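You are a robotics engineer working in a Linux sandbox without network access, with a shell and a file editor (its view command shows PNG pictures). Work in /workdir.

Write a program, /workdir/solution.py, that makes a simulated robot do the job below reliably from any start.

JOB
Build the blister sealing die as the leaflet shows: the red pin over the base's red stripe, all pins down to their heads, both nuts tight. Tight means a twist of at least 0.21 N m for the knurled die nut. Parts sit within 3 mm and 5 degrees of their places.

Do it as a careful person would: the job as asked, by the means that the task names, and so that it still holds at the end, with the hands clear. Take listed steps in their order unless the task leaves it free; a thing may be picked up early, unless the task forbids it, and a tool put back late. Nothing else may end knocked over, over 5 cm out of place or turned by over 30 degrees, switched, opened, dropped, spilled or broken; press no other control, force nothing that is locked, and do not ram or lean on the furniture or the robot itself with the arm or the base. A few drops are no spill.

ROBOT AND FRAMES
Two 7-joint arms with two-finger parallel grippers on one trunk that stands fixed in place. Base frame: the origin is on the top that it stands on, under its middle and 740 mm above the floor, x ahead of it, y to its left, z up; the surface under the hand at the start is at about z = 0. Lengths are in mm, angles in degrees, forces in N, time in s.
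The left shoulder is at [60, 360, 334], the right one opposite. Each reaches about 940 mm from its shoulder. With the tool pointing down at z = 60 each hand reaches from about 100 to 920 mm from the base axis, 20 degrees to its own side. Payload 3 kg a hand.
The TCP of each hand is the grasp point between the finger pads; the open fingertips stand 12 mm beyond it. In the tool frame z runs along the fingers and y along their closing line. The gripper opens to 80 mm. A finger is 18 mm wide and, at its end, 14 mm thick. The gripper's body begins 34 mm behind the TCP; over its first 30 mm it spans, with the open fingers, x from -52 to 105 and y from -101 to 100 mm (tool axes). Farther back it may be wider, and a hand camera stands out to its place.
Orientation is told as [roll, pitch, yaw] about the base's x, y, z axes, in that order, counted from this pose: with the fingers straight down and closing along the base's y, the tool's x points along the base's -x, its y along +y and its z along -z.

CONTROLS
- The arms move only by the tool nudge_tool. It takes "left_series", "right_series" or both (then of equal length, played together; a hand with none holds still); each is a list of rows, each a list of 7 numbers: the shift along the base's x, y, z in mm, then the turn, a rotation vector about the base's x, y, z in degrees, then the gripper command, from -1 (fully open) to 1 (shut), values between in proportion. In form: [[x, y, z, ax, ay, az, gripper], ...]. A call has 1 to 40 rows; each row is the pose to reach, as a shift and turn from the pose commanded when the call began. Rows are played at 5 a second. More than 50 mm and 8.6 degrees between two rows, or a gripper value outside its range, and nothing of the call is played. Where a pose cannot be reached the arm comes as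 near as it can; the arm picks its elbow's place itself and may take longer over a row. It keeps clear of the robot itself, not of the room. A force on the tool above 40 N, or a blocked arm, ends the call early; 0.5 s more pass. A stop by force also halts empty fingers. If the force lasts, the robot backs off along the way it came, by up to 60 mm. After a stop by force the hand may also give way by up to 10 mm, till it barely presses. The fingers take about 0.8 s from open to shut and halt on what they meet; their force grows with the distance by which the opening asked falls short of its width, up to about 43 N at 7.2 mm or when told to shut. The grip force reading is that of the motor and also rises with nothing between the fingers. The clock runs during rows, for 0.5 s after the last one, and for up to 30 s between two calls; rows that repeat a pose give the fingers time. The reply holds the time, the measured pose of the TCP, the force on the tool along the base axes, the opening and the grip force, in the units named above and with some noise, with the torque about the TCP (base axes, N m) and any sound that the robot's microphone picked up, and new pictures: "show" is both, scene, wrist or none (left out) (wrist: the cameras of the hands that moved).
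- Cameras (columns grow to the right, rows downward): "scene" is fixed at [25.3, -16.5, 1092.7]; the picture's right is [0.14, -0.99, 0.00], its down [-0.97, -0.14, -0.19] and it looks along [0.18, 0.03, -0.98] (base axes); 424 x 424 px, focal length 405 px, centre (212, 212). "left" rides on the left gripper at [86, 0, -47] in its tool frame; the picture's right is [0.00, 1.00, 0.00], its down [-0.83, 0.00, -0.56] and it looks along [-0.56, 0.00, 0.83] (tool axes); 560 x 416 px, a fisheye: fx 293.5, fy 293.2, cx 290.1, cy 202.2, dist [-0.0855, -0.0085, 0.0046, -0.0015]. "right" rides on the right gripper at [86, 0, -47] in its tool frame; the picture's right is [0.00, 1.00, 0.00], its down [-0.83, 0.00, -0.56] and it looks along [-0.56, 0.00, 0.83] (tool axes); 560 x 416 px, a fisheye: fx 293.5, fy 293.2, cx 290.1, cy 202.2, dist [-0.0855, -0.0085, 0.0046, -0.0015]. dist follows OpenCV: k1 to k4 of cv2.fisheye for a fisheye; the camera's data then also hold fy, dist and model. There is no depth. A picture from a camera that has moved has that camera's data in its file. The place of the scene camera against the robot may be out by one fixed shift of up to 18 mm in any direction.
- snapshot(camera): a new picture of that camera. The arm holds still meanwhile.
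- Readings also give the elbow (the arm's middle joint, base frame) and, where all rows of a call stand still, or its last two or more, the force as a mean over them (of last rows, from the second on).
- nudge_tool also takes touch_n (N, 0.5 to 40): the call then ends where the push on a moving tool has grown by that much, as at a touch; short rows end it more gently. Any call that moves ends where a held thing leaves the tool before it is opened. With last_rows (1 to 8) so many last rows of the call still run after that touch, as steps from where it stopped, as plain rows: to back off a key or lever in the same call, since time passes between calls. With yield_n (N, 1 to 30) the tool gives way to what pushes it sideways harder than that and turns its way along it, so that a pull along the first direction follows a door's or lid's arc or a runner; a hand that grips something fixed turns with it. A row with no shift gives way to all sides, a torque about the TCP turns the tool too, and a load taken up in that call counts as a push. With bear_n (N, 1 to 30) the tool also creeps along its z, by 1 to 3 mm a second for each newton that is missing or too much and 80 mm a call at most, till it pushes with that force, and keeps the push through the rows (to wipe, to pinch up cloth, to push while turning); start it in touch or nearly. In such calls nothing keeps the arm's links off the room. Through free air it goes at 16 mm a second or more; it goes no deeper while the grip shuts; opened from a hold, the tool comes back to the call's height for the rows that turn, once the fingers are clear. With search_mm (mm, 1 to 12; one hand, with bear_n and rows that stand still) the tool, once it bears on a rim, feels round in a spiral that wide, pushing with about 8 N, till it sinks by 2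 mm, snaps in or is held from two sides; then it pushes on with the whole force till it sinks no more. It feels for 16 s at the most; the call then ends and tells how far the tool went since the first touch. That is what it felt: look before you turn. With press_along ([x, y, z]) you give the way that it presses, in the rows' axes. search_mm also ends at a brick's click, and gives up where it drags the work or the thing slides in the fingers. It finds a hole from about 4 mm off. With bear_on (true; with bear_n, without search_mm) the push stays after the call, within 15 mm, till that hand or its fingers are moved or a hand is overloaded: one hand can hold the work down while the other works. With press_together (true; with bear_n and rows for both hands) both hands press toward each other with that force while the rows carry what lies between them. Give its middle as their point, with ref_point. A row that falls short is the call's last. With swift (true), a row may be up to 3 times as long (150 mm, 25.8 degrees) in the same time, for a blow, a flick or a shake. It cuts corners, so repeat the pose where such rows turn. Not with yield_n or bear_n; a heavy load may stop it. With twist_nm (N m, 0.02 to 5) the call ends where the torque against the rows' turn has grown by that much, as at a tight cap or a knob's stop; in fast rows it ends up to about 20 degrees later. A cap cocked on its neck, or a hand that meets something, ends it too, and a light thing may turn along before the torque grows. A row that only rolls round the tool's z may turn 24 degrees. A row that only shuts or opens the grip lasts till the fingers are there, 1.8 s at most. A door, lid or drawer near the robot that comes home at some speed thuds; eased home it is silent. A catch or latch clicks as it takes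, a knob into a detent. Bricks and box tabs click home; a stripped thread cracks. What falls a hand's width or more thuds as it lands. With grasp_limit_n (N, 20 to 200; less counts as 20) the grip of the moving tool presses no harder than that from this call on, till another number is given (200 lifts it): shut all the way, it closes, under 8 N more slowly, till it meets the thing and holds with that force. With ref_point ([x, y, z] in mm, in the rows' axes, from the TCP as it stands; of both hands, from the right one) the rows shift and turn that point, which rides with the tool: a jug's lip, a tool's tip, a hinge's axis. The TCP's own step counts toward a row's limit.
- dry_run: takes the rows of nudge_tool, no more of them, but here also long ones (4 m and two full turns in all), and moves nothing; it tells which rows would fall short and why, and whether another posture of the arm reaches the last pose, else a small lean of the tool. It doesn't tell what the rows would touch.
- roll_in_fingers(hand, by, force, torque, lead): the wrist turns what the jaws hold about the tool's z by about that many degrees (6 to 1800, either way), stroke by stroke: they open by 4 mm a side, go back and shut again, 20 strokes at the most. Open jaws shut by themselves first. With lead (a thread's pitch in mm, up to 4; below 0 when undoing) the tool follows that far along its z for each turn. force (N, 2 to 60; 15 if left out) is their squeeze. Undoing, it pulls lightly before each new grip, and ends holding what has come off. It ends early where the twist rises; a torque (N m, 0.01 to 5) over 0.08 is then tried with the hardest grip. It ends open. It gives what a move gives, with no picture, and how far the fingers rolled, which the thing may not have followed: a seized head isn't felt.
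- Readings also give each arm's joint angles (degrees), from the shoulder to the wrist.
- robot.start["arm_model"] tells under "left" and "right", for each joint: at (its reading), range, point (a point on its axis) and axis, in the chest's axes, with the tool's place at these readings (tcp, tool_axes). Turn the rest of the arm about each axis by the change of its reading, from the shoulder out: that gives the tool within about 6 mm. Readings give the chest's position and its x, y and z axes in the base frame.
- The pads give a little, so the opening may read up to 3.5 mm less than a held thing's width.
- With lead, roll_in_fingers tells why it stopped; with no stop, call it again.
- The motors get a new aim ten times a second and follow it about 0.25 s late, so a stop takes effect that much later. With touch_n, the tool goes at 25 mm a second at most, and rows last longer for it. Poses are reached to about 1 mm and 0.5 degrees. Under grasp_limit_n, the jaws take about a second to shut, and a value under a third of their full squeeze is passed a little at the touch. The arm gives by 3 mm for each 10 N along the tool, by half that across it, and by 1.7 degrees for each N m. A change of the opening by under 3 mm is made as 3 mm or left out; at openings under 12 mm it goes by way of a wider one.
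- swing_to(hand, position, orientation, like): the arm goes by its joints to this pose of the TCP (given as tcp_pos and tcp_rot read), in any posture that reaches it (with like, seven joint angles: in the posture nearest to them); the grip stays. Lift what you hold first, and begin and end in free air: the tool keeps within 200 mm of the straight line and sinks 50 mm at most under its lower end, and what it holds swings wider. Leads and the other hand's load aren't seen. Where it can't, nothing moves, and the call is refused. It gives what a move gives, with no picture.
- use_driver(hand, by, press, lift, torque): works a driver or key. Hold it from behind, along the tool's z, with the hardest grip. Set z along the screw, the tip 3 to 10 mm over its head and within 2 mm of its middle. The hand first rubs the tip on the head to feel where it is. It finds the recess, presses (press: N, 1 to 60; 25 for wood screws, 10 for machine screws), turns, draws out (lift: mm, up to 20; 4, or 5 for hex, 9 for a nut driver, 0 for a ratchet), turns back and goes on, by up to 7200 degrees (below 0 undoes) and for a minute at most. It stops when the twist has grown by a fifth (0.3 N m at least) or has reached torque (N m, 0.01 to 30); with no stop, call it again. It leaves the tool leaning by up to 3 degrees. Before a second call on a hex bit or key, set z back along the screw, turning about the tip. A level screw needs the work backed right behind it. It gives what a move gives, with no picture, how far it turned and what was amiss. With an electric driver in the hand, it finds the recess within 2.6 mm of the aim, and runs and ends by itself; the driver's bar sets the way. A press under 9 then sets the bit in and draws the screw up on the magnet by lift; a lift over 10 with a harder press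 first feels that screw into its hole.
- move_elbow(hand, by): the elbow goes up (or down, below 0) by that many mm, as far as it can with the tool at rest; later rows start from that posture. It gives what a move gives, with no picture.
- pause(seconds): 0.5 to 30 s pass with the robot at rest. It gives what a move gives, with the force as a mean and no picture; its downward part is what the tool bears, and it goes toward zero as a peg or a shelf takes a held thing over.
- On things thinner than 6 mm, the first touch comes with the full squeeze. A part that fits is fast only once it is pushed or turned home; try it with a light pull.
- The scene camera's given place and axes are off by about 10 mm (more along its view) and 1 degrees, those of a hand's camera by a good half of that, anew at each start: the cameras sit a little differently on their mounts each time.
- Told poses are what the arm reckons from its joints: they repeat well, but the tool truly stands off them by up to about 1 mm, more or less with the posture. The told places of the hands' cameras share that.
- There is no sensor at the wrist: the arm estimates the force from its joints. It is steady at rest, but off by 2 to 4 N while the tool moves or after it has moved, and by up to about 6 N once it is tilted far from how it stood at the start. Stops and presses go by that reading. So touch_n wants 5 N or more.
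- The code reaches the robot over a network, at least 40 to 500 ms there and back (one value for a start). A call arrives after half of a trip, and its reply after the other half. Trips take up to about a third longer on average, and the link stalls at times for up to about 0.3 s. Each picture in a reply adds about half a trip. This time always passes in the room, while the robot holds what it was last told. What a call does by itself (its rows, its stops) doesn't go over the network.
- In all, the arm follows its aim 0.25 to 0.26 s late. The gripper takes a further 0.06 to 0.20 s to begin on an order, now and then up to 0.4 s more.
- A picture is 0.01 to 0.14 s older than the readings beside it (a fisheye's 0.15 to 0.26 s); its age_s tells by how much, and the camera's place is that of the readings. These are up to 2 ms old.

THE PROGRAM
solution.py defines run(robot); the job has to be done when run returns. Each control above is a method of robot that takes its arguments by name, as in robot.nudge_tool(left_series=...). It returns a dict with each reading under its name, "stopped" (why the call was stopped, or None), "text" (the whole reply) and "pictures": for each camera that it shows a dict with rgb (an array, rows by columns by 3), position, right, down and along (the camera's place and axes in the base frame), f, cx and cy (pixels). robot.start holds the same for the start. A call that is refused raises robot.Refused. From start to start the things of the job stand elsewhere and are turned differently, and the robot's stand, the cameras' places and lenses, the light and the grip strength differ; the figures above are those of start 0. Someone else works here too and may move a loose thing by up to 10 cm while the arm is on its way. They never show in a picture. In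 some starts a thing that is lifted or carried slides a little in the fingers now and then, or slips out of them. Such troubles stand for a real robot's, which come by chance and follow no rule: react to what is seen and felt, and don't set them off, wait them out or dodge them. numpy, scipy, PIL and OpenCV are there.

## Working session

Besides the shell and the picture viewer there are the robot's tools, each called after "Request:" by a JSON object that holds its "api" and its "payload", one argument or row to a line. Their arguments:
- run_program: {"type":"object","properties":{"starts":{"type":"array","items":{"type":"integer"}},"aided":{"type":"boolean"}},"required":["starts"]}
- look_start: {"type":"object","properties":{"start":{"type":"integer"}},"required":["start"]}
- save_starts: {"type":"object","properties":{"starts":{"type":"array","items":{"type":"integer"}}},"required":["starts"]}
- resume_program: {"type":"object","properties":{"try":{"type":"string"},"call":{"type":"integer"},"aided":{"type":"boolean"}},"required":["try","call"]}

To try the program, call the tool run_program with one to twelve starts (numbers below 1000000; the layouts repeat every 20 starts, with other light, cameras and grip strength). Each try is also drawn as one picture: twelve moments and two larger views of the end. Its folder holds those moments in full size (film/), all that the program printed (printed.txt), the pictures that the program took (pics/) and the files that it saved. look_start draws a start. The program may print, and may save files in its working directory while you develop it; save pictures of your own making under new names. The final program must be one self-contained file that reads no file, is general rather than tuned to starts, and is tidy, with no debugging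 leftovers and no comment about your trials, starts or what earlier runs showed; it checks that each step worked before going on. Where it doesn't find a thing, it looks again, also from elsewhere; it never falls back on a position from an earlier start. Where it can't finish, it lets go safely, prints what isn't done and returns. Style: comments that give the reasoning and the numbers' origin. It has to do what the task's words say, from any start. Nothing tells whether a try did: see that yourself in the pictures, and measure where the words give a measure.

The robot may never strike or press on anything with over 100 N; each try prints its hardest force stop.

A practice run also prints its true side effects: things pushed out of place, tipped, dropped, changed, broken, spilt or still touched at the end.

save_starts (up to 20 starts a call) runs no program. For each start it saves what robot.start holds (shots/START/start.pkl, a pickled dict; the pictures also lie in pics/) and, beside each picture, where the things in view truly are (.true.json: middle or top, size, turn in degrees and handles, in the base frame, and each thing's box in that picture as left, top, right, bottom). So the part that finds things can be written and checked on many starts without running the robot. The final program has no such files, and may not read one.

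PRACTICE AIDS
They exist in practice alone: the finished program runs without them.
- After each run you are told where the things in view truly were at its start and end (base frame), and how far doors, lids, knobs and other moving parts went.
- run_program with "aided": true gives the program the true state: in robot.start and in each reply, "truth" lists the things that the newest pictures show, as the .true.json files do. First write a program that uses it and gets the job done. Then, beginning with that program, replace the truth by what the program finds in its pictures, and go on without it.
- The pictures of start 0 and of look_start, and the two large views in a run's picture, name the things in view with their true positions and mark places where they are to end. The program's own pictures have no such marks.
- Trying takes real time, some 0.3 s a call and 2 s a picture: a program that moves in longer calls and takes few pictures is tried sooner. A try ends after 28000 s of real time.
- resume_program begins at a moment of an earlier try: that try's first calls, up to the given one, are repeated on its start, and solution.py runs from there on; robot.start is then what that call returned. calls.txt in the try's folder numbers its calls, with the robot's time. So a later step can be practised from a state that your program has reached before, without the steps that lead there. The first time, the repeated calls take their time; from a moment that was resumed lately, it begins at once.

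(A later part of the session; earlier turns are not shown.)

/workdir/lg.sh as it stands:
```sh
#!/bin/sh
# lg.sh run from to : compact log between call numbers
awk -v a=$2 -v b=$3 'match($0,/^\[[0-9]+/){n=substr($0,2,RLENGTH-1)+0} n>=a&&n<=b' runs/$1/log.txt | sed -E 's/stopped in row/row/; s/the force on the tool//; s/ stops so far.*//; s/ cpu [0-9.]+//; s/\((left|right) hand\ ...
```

```bash
cd /workdir; F='^\[[0-9]*\] *[lr] [0-9]\|swing\|^ *$\|^ tray\|^ rack\|^ base\|^ leaflet\|fit_seated [br]\|STATE\|take_stock'; ./lg.sh 030_start45 360 910 190 | grep -v "$F" | head -70; grep -n "STOP.*N" runs/030_start45/log.txt | grep -v "changed by" | cut -c1-330 | head
```

```text
[362] within_reach PLAN nut at [359.3 -200.6 3.3] tilt 0.0 yaw 0.0 -> right cost 0.2+0.1 grasp [359.3 -200.6 19.3] rpy [0. 0. 135.] place [250.7 88.8 78.8] rpy [0. 0. 180.] short 0.0 
[370] within_reach PLAN nut at [358.1 -200.7 3.7] tilt 0.0 yaw 0.0 -> right cost -0.4+0.1 grasp [358.1 -200.7 19.7] rpy [0. 0. 135.] place [250.7 88.8 78.8] rpy [0. 0. 180.] short 0.0 
[376] FORCED DROP nut
[377] PRINT the nut slipped out of the fingers
[410] fit_seated nut n=5 0.07 off [0.6 -1.8 -2.4] tilt 0.4 truth [358. -200. 12.] tilt 0 yaw -99.0 ERR [-106.6 287. 48.3]
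[410] fit_seated nut n=5 0.05 off [-0.8 2.2 -1.9] tilt 0.3 truth [358. -200. 12.] tilt 0 yaw -99.0 ERR [-108.3 55. 48.9]
[438] find_turned nut 0.78@[350 -255 12]/0 0.78@[358 -200 12]/0
 nut [357.9 -200.4 3.8] tilt 0.0 yaw 0.0
 nut [349.8 -254.6 3.8] tilt 0.0 yaw 0.0
[439] within_reach PLAN nut at [357.9 -200.4 3.8] tilt 0.0 yaw 0.0 -> left cost 0.1+0.1 grasp [357.9 -200.4 19.8] rpy [0. 0. -45.] place [251.8 -147.5 79.9] rpy [0. 0. -44.5] short 0.0 
[447] within_reach PLAN nut at [359.8 -200.9 3.5] tilt 0.0 yaw 0.0 -> left cost -0.2+0.4 grasp [359.8 -200.9 19.5] rpy [0. 10. -45.] place [251.8 -147.5 79.9] rpy [0. 10. -44.5] short 0.0 
[456] FORCED DROP nut
[457] PRINT the nut slipped out of the fingers
[490] fit_seated nut n=5 0.07 off [-0.7 -1.9 -1.5] tilt 0.6 truth [237. -118. 63.] tilt 180 yaw 141.0 ERR [12.1 204.6 -0.6]
[490] fit_seated nut n=5 0.07 off [-1.8 1.8 -1.6] tilt 0.4 truth [237. -118. 63.] tilt 180 yaw 141.0 ERR [12.9 -27.7 -0.7]
[518] find_turned nut 0.75@[351 -255 11]/0 0.72@[238 -117 62]/0
 nut [238.4 -117.3 53.7] tilt 0.0 yaw 0.0
 nut [351.2 -254.7 3. ] tilt 0.0 yaw 0.0
[522] within_reach PLAN nut at [238.4 -117.3 53.7] tilt 0.0 yaw 0.0 -> left cost 0.3+0.1 grasp [238.4 -117.3 69.7] rpy [0. 0. -120.] place [251.8 -147.5 79.9] rpy [0. 0. -44.5] short 0.0 
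[531] within_reach PLAN nut at [238.6 -117.7 70.9] tilt 180.0 az -99 yaw -27.3 -> left cost 2.1+1.8 grasp [238.6 -117.7 73. ] rpy [0. -30. -105.] place [500. 404.1 18. ] rpy [-3.5 47.9 -93.1
[538] within_reach PLAN nut at [238.8 -117.3 71.8] tilt 180.0 az -96 yaw -24.0 -> left cost 1.3+1.8 grasp [238.8 -117.3 73. ] rpy [0. -30. -105.] place [500. 405. 18.2] rpy [11.4 47.4 -79.8]
[546] FORCED DROP nut
[547] PRINT the nut slipped out of the fingers
[579] fit_seated nut n=5 0.06 off [0.2 -0.6 -1.6] tilt 0.1 truth [277. -82. 63.] tilt 180 yaw 130.0 ERR [-27. 169.9 -0.7]
[579] fit_seated nut n=5 0.06 off [-1. 1.5 -2.1] tilt 0.3 truth [277. -82. 63.] tilt 180 yaw 130.0 ERR [-26.2 -64. -1.2]
[607] find_turned nut 0.68@[351 -256 12]/0 0.64@[278 -82 62]/0
 nut [278.1 -82.2 53.9] tilt 0.0 yaw 0.0
 nut [351.3 -255.7 4.2] tilt 0.0 yaw 0.0
[608] within_reach PLAN nut at [278.1 -82.2 53.9] tilt 0.0 yaw 0.0 -> right cost 0.1+0.1 grasp [278.1 -82.2 69.9] rpy [0. 0. 60.] place [250.7 88.8 78.8] rpy [0. 0. 180.] short 0.0 
[618] within_reach PLAN nut at [277.4 -82.1 70.5] tilt 180.0 az -104 yaw -32.0 -> left cost 2.6+1.7 grasp [277.4 -82.1 73. ] rpy [0. -30. -120.] place [500. 403.8 18.5] rpy [2.5 48. -87.7] s
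[626] within_reach PLAN nut at [278.3 -82. 71.7] tilt 180.0 az -113 yaw -41.9 -> left cost 1.4+1.8 grasp [278.3 -82. 73. ] rpy [0. -30. -120.] place [500. 404.9 17.8] rpy [-4. 47.9 -93.5] sh
[634] FORCED DROP nut
[635] PRINT the nut slipped out of the fingers
[667] fit_seated nut n=5 0.07 off [0.6 -1.7 -2.1] tilt 0.3 truth -
[667] fit_seated nut n=5 0.06 off [-1.7 1.7 -1.6] tilt 0.2 truth -
[695] find_turned nut 0.76@[351 -256 11]/0 0.72@[510 363 6]/0
 nut [350.6 -255.6 3.1] tilt 0.0 yaw 0.0
 nut [509.8 363.2 -1.7] tilt 0.0 yaw 0.0
[699] within_reach PLAN nut at [350.6 -255.6 3.1] tilt 0.0 yaw 0.0 -> left cost 0.4+0.1 grasp [350.6 -255.6 19.1] rpy [0. 0. -45.] place [251.8 -147.5 79.9] rpy [0. 0. -44.5] short 0.0 
[708] within_reach PLAN nut at [351.7 -255.1 3.7] tilt 0.0 yaw 0.0 -> left cost -0.5+0.1 grasp [351.7 -255.1 19.7] rpy [0. 0. -45.] place [251.8 -147.5 79.9] rpy [0. 0. -44.5] short 0.0 
[719] fit_held nut change [0.6 0.3 -0.6] 0.0deg; world [251. -147. 87.6] tilt 0.1 yaw 0.4 truth -
[724] lower nut ok=True over seat [-1.2 -0.5 -1. ]
[729] fit_seated nut n=1 0.88 off [-1.6 -0.2 5.8] tilt 0.8 truth -
[734] within_reach PLAN nut at [509.8 363.2 -1.7] tilt 0.0 yaw 0.0 -> left cost 0.3+0.6 grasp [509.8 363.2 14.3] rpy [0. 0. -45.] place [249.8 88.5 79.9] rpy [0. 0. -29.5] short 0.0 
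[742] within_reach PLAN nut at [511.2 363.3 16.4] tilt 180.0 az -89 yaw -17.8 -> left cost 1.8+1.7 grasp [511.2 363.3 17.1] rpy [0. -30. -60.] place [500. 405.5 18.1] rpy [3.5 47.9 -86.8] sh
[751] within_reach PLAN nut at [511.1 362.9 16.2] tilt 180.0 az -98 yaw -26.8 -> left cost 1.3+1.8 grasp [511.1 362.9 17.1] rpy [0. -30. -60.] place [500. 405.3 17.7] rpy [-4.1 47.9 -93.7] s
[758] PRINT the nut slipped out of the fingers
[791] fit_seated nut n=5 0.08 off [-1. -2.1 -1.7] tilt 0.2 truth [250. -148. 70.] tilt 0 yaw 104.0 ERR [-1.2 234.4 -7.8]
[819] find_turned nut 0.79@[522 371 6]/0
 nut [522.4 371.5 -2. ] tilt 0.0 yaw 0.0
[823] within_reach PLAN nut at [522.4 371.5 -2. ] tilt 0.0 yaw 0.0 -> left cost 0.3+0.6 grasp [522.4 371.5 14. ] rpy [0. 0. -45.] place [249.8 88.5 79.9] rpy [0. 0. -29.5] short 0.0 
[831] within_reach PLAN nut at [521.9 371.8 -3.2] tilt 0.0 yaw 0.0 -> left cost -0.6+0.6 grasp [521.9 371.8 13.5] rpy [0. 0. -45.] place [249.8 88.5 80.6] rpy [0. 0. -29.5] short 0.0 
[843] fit_held nut change [-0.3 0.1 -0. ] 0.8deg; world [250.5 87.8 87.6] tilt 0.7 yaw 15.2 truth [250. 88. 99.] tilt 180 yaw 135.0 ERR [0.4 -0.2 -3.4]
[848] lower nut ok=False over seat [-0. -1.2 -7.9]
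[855] fit_held nut change [0.1 0.1 -0.3] 0.1deg; world [249.7 88.7 87.4] tilt 0.0 yaw 0.2 truth [249. 89. 100.] tilt 180 yaw 125.0 ERR [0.7 -0.3 -4.6]
[860] lower nut ok=False over seat [1.9 -0.7 -6.5]
[867] fit_held nut change [-0.8 0.2 -0.5] 0.9deg; world [249.8 87.8 87.7] tilt 0.8 yaw -14.7 truth [249. 87. 99.] tilt 180 yaw 116.0 ERR [0.8 0.9 -3.3]
[872] lower nut ok=True over seat [0.2 -0.5 -10.7]
[877] fit_seated nut n=1 0.39 off [0.8 0. -0.7] tilt 0.3 truth [250. 88. 63.] tilt 180 yaw -30.0 ERR [0.7 0.5 0.2]
[906] PRINT The die is built and both nuts are tight.
[906] END MB 290
611:[847 1352s]      nudge l 20 {'bear_n': 3} [249.1  87.5  67.3] [   0.     0.8 -173.6] F [-1.3 -0.5 -0.1] Tz -0.08 w 29.5 q 2,8,44,166,-35,10,-93 STOP stopped in row 20 (left hand): the force on the tool passed its limit at 44 N (the readings are stops so far: 1, the hardest at 44 N
```

```bash
cd /workdir && for s in 40 47 54 58 61; do echo == $s; grep -A200 "UNSCREW TEST" runs/030_start$s/log.txt | grep "roll_\|UNSCREW\|PRINT\|fit_seated nut\|lower\|fit_held" | sed -E 's/\{.by.: (-?[0-9]+)[^}]*\}/\1/; s/ q [-0-9,]+//; s/F \[[^]]*\]//; s/ +/ /g' | cut -c1-250 | head -17; done
```

```text
== 40
[626 1215s] UNSCREW TEST
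[629 1219s] fit_seated nut n=1 0.89 off [ 0.2 -1.2 -0.5] tilt 0.6 truth [300. -98. 63.] tilt 0 yaw 42.0 ERR [-0. -0.4 -0.2] cpu 0.0
[633 1284s] roll_ l 0 -576 [300.1 -98. 73.5] [ 0.1 0. -70.1] Tz 0.2 w 44.2 fingers rolled: -576.0 | strokes: 7
[639 1292s] fit_seated nut n=1 0.90 off [ 0.1 -1.4 0.8] tilt 0.6 truth [300. -98. 64.] tilt 0 yaw 89.0 ERR [-0. -0.6 0.1] cpu 0.0
[643 1348s] roll_ l 0 -576 [300.1 -98.6 75.2] [ 0. 0.2 -71. ] Tz 0.16 w 45.6 fingers rolled: -576.0 | strokes: 5
[649 1355s] fit_seated nut n=1 0.89 off [ 0.2 -1.2 2.7] tilt 0.9 truth [300. -98. 66.] tilt 0 yaw -56.0 ERR [ 0. -0.4 0. ] cpu 0.1
[653 1412s] roll_ l 0 -576 [300.1 -98.4 77.3] [ -0.1 0.1 -71.2] Tz 0.2 w 45.4 fingers rolled: -576.0 | strokes: 5
[659 1419s] fit_seated nut n=1 0.89 off [ 0.2 -1.3 4.6] tilt 0.7 truth [300. -98. 68.] tilt 0 yaw 160.0 ERR [ 0. -0.5 -0.1] cpu 0.0
[663 1476s] roll_ l 0 -576 [300. -98.2 78.7] [ 0.2 0.2 -70.9] Tz 0.16 w 44.8 fingers rolled: -576.0 | strokes: 5
[669 1484s] fit_seated nut n=1 0.88 off [ 0.5 -1. 7.2] tilt 0.4 truth [300. -98. 70.] tilt 0 yaw 16.0 ERR [ 0.3 -0.2 0.5] cpu 0.1
[673 1497s] roll_ l 0 -576 [299.6 -98.5 85.5] [ 0. 0.2 72.5] Tz 0.06 w 28.8 STOP it has come off its thread and is still held fingers rolled: -180.0 | strokes: 2
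[676 1505s] UNSCREW DONE False
[676 1505s] PRINT no loose nut is in sight
[696 1527s] fit_seated nut n=5 0.05 off [-0.8 1.9 -1.8] tilt 0.3 truth [300. 138. 63.] tilt 0 yaw 60.0 ERR [ -1. -233.4 -1.5] cpu 0.2
[732 1585s] PRINT the nut is not where it was seen
[766 1633s] fit_seated nut n=5 0.07 off [-0.6 2.2 -1.4] tilt 0.2 truth [300. 138. 63.] tilt 0 yaw 60.0 ERR [ -0.6 -233.4 -1.7] cpu 0.2
[814 1708s] fit_held nut change [-0.3 0.4 0.3] 0.4deg; world [300.3 -97.3 86.3] tilt 0.6 yaw -14.9 truth [299. -97. 94.] tilt 1 yaw 133.0 ERR [ 1.2 -0.2 0.3] cpu 0.2
== 47
[539 1076s] UNSCREW TEST
[546 1098s] fit_seated nut n=1 0.88 off [ 1.3 -1.1 0.4] tilt 0.5 truth [ 300. -198. 63.] tilt 0 yaw -87.0 ERR [0.1 0.2 0.9] cpu 0.0
[550 1164s] roll_ l 0 -576 [ 299.5 -198.5 75.3] [ 0.3 0.1 -75.1] Tz -0.15 w 44.6 fingers rolled: -576.0 | strokes: 7
[556 1171s] fit_seated nut n=1 0.87 off [ 1.4 -1.6 1.1] tilt 0.4 truth [ 300. -198. 64.] tilt 0 yaw -76.0 ERR [ 0.2 -0.4 0.7] cpu 0.1
[560 1225s] roll_ l 0 -576 [ 299.3 -198.4 76. ] [ 0.5 0.3 -75.6] Tz -0.03 w 45.8 fingers rolled: -576.0 | strokes: 5
[566 1232s] fit_seated nut n=1 0.86 off [ 1.5 -1.5 2.9] tilt 0.6 truth [ 300. -198. 66.] tilt 0 yaw 134.0 ERR [ 0.3 -0.2 0.5] cpu 0.0
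[570 1287s] roll_ l 0 -576 [ 299.3 -198.4 78. ] [ 0.2 -0.1 -75.5] Tz -0.12 w 45.8 fingers rolled: -576.0 | strokes: 5
[576 1293s] fit_seated nut n=1 0.85 off [ 1.5 -1.1 5.4] tilt 0.3 truth [ 300. -198. 68.] tilt 0 yaw -16.0 ERR [0.2 0.2 0.9] cpu 0.1
[580 1348s] roll_ l 0 -576 [ 299.5 -198.6 79.4] [ -0.1 0.4 -75.3] Tz 0.04 w 45.8 fingers rolled: -576.0 | strokes: 5
[586 1355s] fit_seated nut n=1 0.87 off [ 1.5 -1.2 7.5] tilt 0.2 truth [ 300. -198. 70.] tilt 0 yaw -165.0 ERR [0.2 0. 1. ] cpu 0.1
[590 1367s] roll_ l 0 -576 [ 298.8 -198.4 85.6] [ 0. 0.3 58.1] Tz -0.05 w 29.2 STOP it has come off its thread and is still held fingers rolled: -170.0 | strokes: 2
[597 1382s] fit_held nut change [-0.5 0.7 0.2] 0.1deg; world [548.9 365.7 20.5] tilt 0.2 yaw -104.9 truth [549. 365. 28.] tilt 1 yaw -100.0 ERR [-0.1 0.7 0.5] cpu 0.2
[600 1385s] lower nut ok=True over seat [-0.3 -0.3 0.6] cpu 0.0
[603 1388s] UNSCREW DONE False
[625 1414s] fit_held nut change [-0.5 0.7 -0.1] 0.2deg; world [ 299.6 -196.5 86.7] tilt 0.3 yaw 14.6 truth [ 300. -197. 94.] tilt 0 yaw -87.0 ERR [-0.4 0.5 0.7] cpu 0.2
[630 1424s] lower nut ok=True over seat [ 1.5 -2.2 -0.6] cpu 0.0
[635 1428s] fit_seated nut n=1 0.85 off [ 0.9 -1.2 7.3] tilt 0.6 truth [ 300. -198. 70.] tilt 0 yaw 119.0 ERR [-0.4 -0.1 0.9] cpu 0.1
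== 54
[798 1592s] UNSCREW TEST
[801 1596s] fit_seated nut n=1 0.89 off [ 1.4 -1.2 -0.2] tilt 0.2 truth [ 300. -248. 63.] tilt 0 yaw -43.0 ERR [0.1 0.4 0.2] cpu 0.1
[805 1664s] roll_ l 0 -576 [ 300.1 -248. 74.5] [ -0.1 -0.1 -76.7] Tz -0.12 w 45.8 fingers rolled: -576.0 | strokes: 7
[811 1672s] fit_seated nut n=1 0.89 off [ 1.4 -1.7 0.8] tilt 0.4 truth [ 300. -248. 64.] tilt 0 yaw -47.0 ERR [ 0.1 -0.1 0.2] cpu 0.0
[815 1728s] roll_ l 0 -576 [ 300. -248.3 76.4] [ -0.1 -0.1 -76.7] Tz -0.01 w 45.8 fingers rolled: -576.0 | strokes: 5
[821 1736s] fit_seated nut n=1 0.89 off [ 1.5 -1.2 3.4] tilt 0.1 truth [ 300. -248. 66.] tilt 0 yaw 163.0 ERR [0.2 0.3 0.7] cpu 0.1
[825 1792s] roll_ l 0 -576 [ 299.9 -248.6 79.2] [ 0.1 0.2 -77.2] Tz -0.15 w 45.8 fingers rolled: -576.0 | strokes: 5
[831 1799s] fit_seated nut n=1 0.87 off [ 1. -1.7 4.1] tilt 0.6 truth [ 300. -248. 68.] tilt 0 yaw 13.0 ERR [-0.3 -0. -0.5] cpu 0.1
[835 1856s] roll_ l 0 -576 [ 300. -248.2 78.5] [ 0.2 -0.2 -76.8] Tz -0.08 w 45.8 fingers rolled: -576.0 | strokes: 5
[841 1863s] fit_seated nut n=1 0.89 off [ 1.5 -1.7 6.6] tilt 0.5 truth [ 300. -248. 70.] tilt 0 yaw -136.0 ERR [ 0.2 -0. -0. ] cpu 0.0
[845 1876s] roll_ l 0 -576 [ 298.9 -248.7 85.2] [-0.1 0.2 36.6] Tz -0.13 w 29.3 STOP it has come off its thread and is still held fingers rolled: -150.0 | strokes: 2
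[853 1891s] fit_held nut change [ 0.4 0.3 -0.4] 0.3deg; world [565.5 186.5 20.7] tilt 0.2 yaw -104.8 truth [566. 185. 28.] tilt 0 yaw -90.0 ERR [-0.5 1.5 0.7] cpu 0.2
[856 1896s] lower nut ok=True over seat [-0.3 0.2 0.4] cpu 0.0
[859 1899s] UNSCREW DONE False
[881 1927s] fit_held nut change [0.7 0.5 0.6] 0.1deg; world [ 298.2 -245.2 86.3] tilt 0.1 yaw 14.3 truth [ 299. -246. 93.] tilt 0 yaw -76.0 ERR [-0.7 0.8 1.3] cpu 0.2
[886 1938s] lower nut ok=True over seat [ 3.1 -2.8 0.7] cpu 0.0
[891 1943s] fit_seated nut n=1 0.89 off [ 1.2 -1.4 7.1] tilt 0.4 truth [ 300. -248. 70.] tilt 0 yaw 134.0 ERR [0. 0.1 0.5] cpu 0.0
== 58
[640 1114s] UNSCREW TEST
[643 1117s] fit_seated nut n=1 0.90 off [-0.6 -1.3 -0.4] tilt 0.6 truth [ 300. -248. 63.] tilt 0 yaw 58.0 ERR [0.6 0.1 0.2] cpu 0.0
[647 1173s] roll_ l 0 -576 [ 300.7 -247.5 75.2] [ 0.4 -0.3 -77.4] Tz -0.08 w 45.6 fingers rolled: -576.0 | strokes: 5
[653 1180s] fit_seated nut n=1 0.88 off [-0.6 -1.6 1.2] tilt 0.5 truth [ 300. -248. 64.] tilt 0 yaw 101.0 ERR [ 0.7 -0.2 0.9] cpu 0.0
[657 1234s] roll_ l 0 -576 [ 300.9 -248.1 76.7] [ -0.7 0.1 -77.1] Tz -0.11 w 44.7 fingers rolled: -576.0 | strokes: 5
[663 1241s] fit_seated nut n=1 0.88 off [-0.4 -1.1 3.5] tilt 0.3 truth [ 300. -248. 66.] tilt 0 yaw -47.0 ERR [0.9 0.3 1.2] cpu 0.1
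[667 1296s] roll_ l 0 -576 [ 300.6 -247.7 77.6] [ 0.1 0.3 -77.1] Tz 0.06 w 45.0 fingers rolled: -576.0 | strokes: 5
[673 1302s] fit_seated nut n=1 0.88 off [-0.7 -1.4 5.1] tilt 0.6 truth [ 300. -248. 68.] tilt 0 yaw 168.0 ERR [ 0.6 -0. 0.8] cpu 0.0
[677 1357s] roll_ l 0 -576 [ 300.7 -248.2 80.4] [ -0.2 0.2 -77.3] Tz -0.02 w 45.6 fingers rolled: -576.0 | strokes: 5
[683 1364s] fit_seated nut n=1 0.87 off [-0.3 -1. 7.6] tilt 0.1 truth [ 300. -248. 70.] tilt 0 yaw 24.0 ERR [1. 0.4 1.3] cpu 0.0
[687 1376s] roll_ l 0 -576 [ 299.8 -248.7 86.6] [ 0.1 0.3 36.4] Tz -0.14 w 29.4 STOP it has come off its thread and is still held fingers rolled: -150.0 | strokes: 2
[695 1390s] fit_held nut change [-0.1 0.4 -0.2] 0.2deg; world [545.7 315.9 20.4] tilt 0.3 yaw -89.5 truth [546. 314. 27.] tilt 0 yaw 84.0 ERR [-0.3 1.8 1.4] cpu 0.2
[698 1393s] lower nut ok=True over seat [-0.1 0. 1.4] cpu 0.0
[701 1397s] UNSCREW DONE False
[723 1422s] fit_held nut change [ 0.8 0.4 -0.5] 0.2deg; world [ 300.6 -245.8 87.2] tilt 0.1 yaw 0.4 truth [ 300. -246. 94.] tilt 0 yaw 83.0 ERR [0.7 0.2 1.2] cpu 0.2
[728 1432s] lower nut ok=True over seat [-0.3 -1.6 -0.1] cpu 0.0
[733 1436s] fit_seated nut n=1 0.87 off [-1.1 -0.3 6.7] tilt 0.7 truth [ 300. -248. 70.] tilt 0 yaw -73.0 ERR [0.3 1. 0.3] cpu 0.1
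== 61
[701 1603s] UNSCREW TEST
[709 1628s] fit_seated nut n=1 0.84 off [ 0. -1.3 -0.8] tilt 0.7 truth [ 250. -198. 63.] tilt 0 yaw 18.0 ERR [ 0.7 -1.2 0.3] cpu 0.0
[713 1683s] roll_ l 0 -576 [ 250.4 -198. 74.4] [ -0.5 -0.2 -79.9] Tz 0.09 w 45.5 fingers rolled: -576.0 | strokes: 5
[719 1691s] fit_seated nut n=1 0.85 off [-0.1 -1.2 1.2] tilt 0.5 truth [ 250. -198. 65.] tilt 0 yaw 130.0 ERR [ 0.6 -1.2 0.3] cpu 0.1
[723 1746s] roll_ l 0 -576 [ 250.1 -198.2 76.4] [ 0. -0.4 -80.1] Tz 0.11 w 45.5 fingers rolled: -576.0 | strokes: 5
[729 1754s] fit_seated nut n=1 0.85 off [-0. -0.8 3.2] tilt 0.3 truth [ 250. -198. 67.] tilt 0 yaw -19.0 ERR [ 0.7 -0.8 0.4] cpu 0.1
[733 1809s] roll_ l 0 -576 [ 250.2 -198. 78.8] [ 0.6 -0.1 -79.9] Tz 0.09 w 45.2 fingers rolled: -576.0 | strokes: 5
[739 1817s] fit_seated nut n=1 0.86 off [ 0. -0.8 5.2] tilt 0.5 truth [ 250. -198. 69.] tilt 0 yaw -164.0 ERR [ 0.8 -0.8 0.3] cpu 0.0
[743 1873s] roll_ l 0 -576 [ 250.8 -198.2 81.5] [ -0.4 -0.3 -80. ] Tz 0.18 w 45.5 fingers rolled: -576.0 | strokes: 5
[749 1880s] fit_seated nut n=1 0.83 off [ 0.1 -1.3 6.6] tilt 0.8 truth [ 250. -198. 70.] tilt 0 yaw 52.0 ERR [ 0.8 -1.2 0.7] cpu 0.0
[753 1908s] roll_ l 0 -576 [ 250.2 -198.4 85.1] [ 0. 0.3 44.4] Tz 0.01 w 29.4 STOP it has come off its thread and is still held fingers rolled: -340.0 | strokes: 3
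[761 1924s] fit_held nut change [-0.3 0.2 -0.7] 0.1deg; world [499.8 363.9 20.5] tilt 0.1 yaw -89.8 truth [500. 363. 27.] tilt 0 yaw -58.0 ERR [-0.2 0.9 1.5] cpu 0.2
[764 1929s] lower nut ok=True over seat [ 0.3 -0.2 1.2] cpu 0.0
[767 1933s] UNSCREW DONE False
[783 1954s] PRINT the nut slipped out of the fingers
[817 2007s] fit_seated nut n=5 0.05 off [-1. 1.5 -2.2] tilt 0.3 truth [250. 38. 63.] tilt 0 yaw 63.0 ERR [ -0.3 -234.5 -1.1] cpu 0.2
[869 2105s] fit_held nut change [ 0.1 0.2 -0.2] 0.2deg; world [ 250.8 -197.1 87.2] tilt 0.2 yaw 0.0 truth [ 249. -196. 94.] tilt 0 yaw -57.0 ERR [ 1.7 -1.1 1.2] cpu 0.2
```

```bash
cd /workdir && ls && wc -l src/*.py
```

```text
camlib.py
dev.py
devconf.py
devtools.py
ed.py
exp.py
exp_probe.py
exp_probe2.py
exp_torque.py
kin0.py
lg.sh
lib0.py
log.txt
mech.py
mk.sh
mont.py
pics
runs
rv.py
shots
solution.py
src
src_015
src_026
src_029
src_before_tidy
start0
sv.py
t1.py
t10.py
t11.py
t12.py
t13.py
t2.py
t3.py
t4.py
t5.py
t6.py
t7.py
t8.py
t9.py
tcase.py
tchain.py
tfalse.py
tgask.py
th.py
tl.py
tleaf.py
tleaf2.py
tmap.py
tmc.py
tplan.py
ts.py
ts.sh
tse.py
tslab.py
tst.py
tstock.py
tsum.sh
v
views.pkl
    22 src/00_head.py
    90 src/10_geom.py
   172 src/20_view.py
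   210 src/30_shapes.py
    20 src/40_calib.py
    65 src/42_room.py
   294 src/44_find.py
   267 src/50_hand.py
   240 src/60_plan.py
   615 src/70_job.py
  1995 total
```

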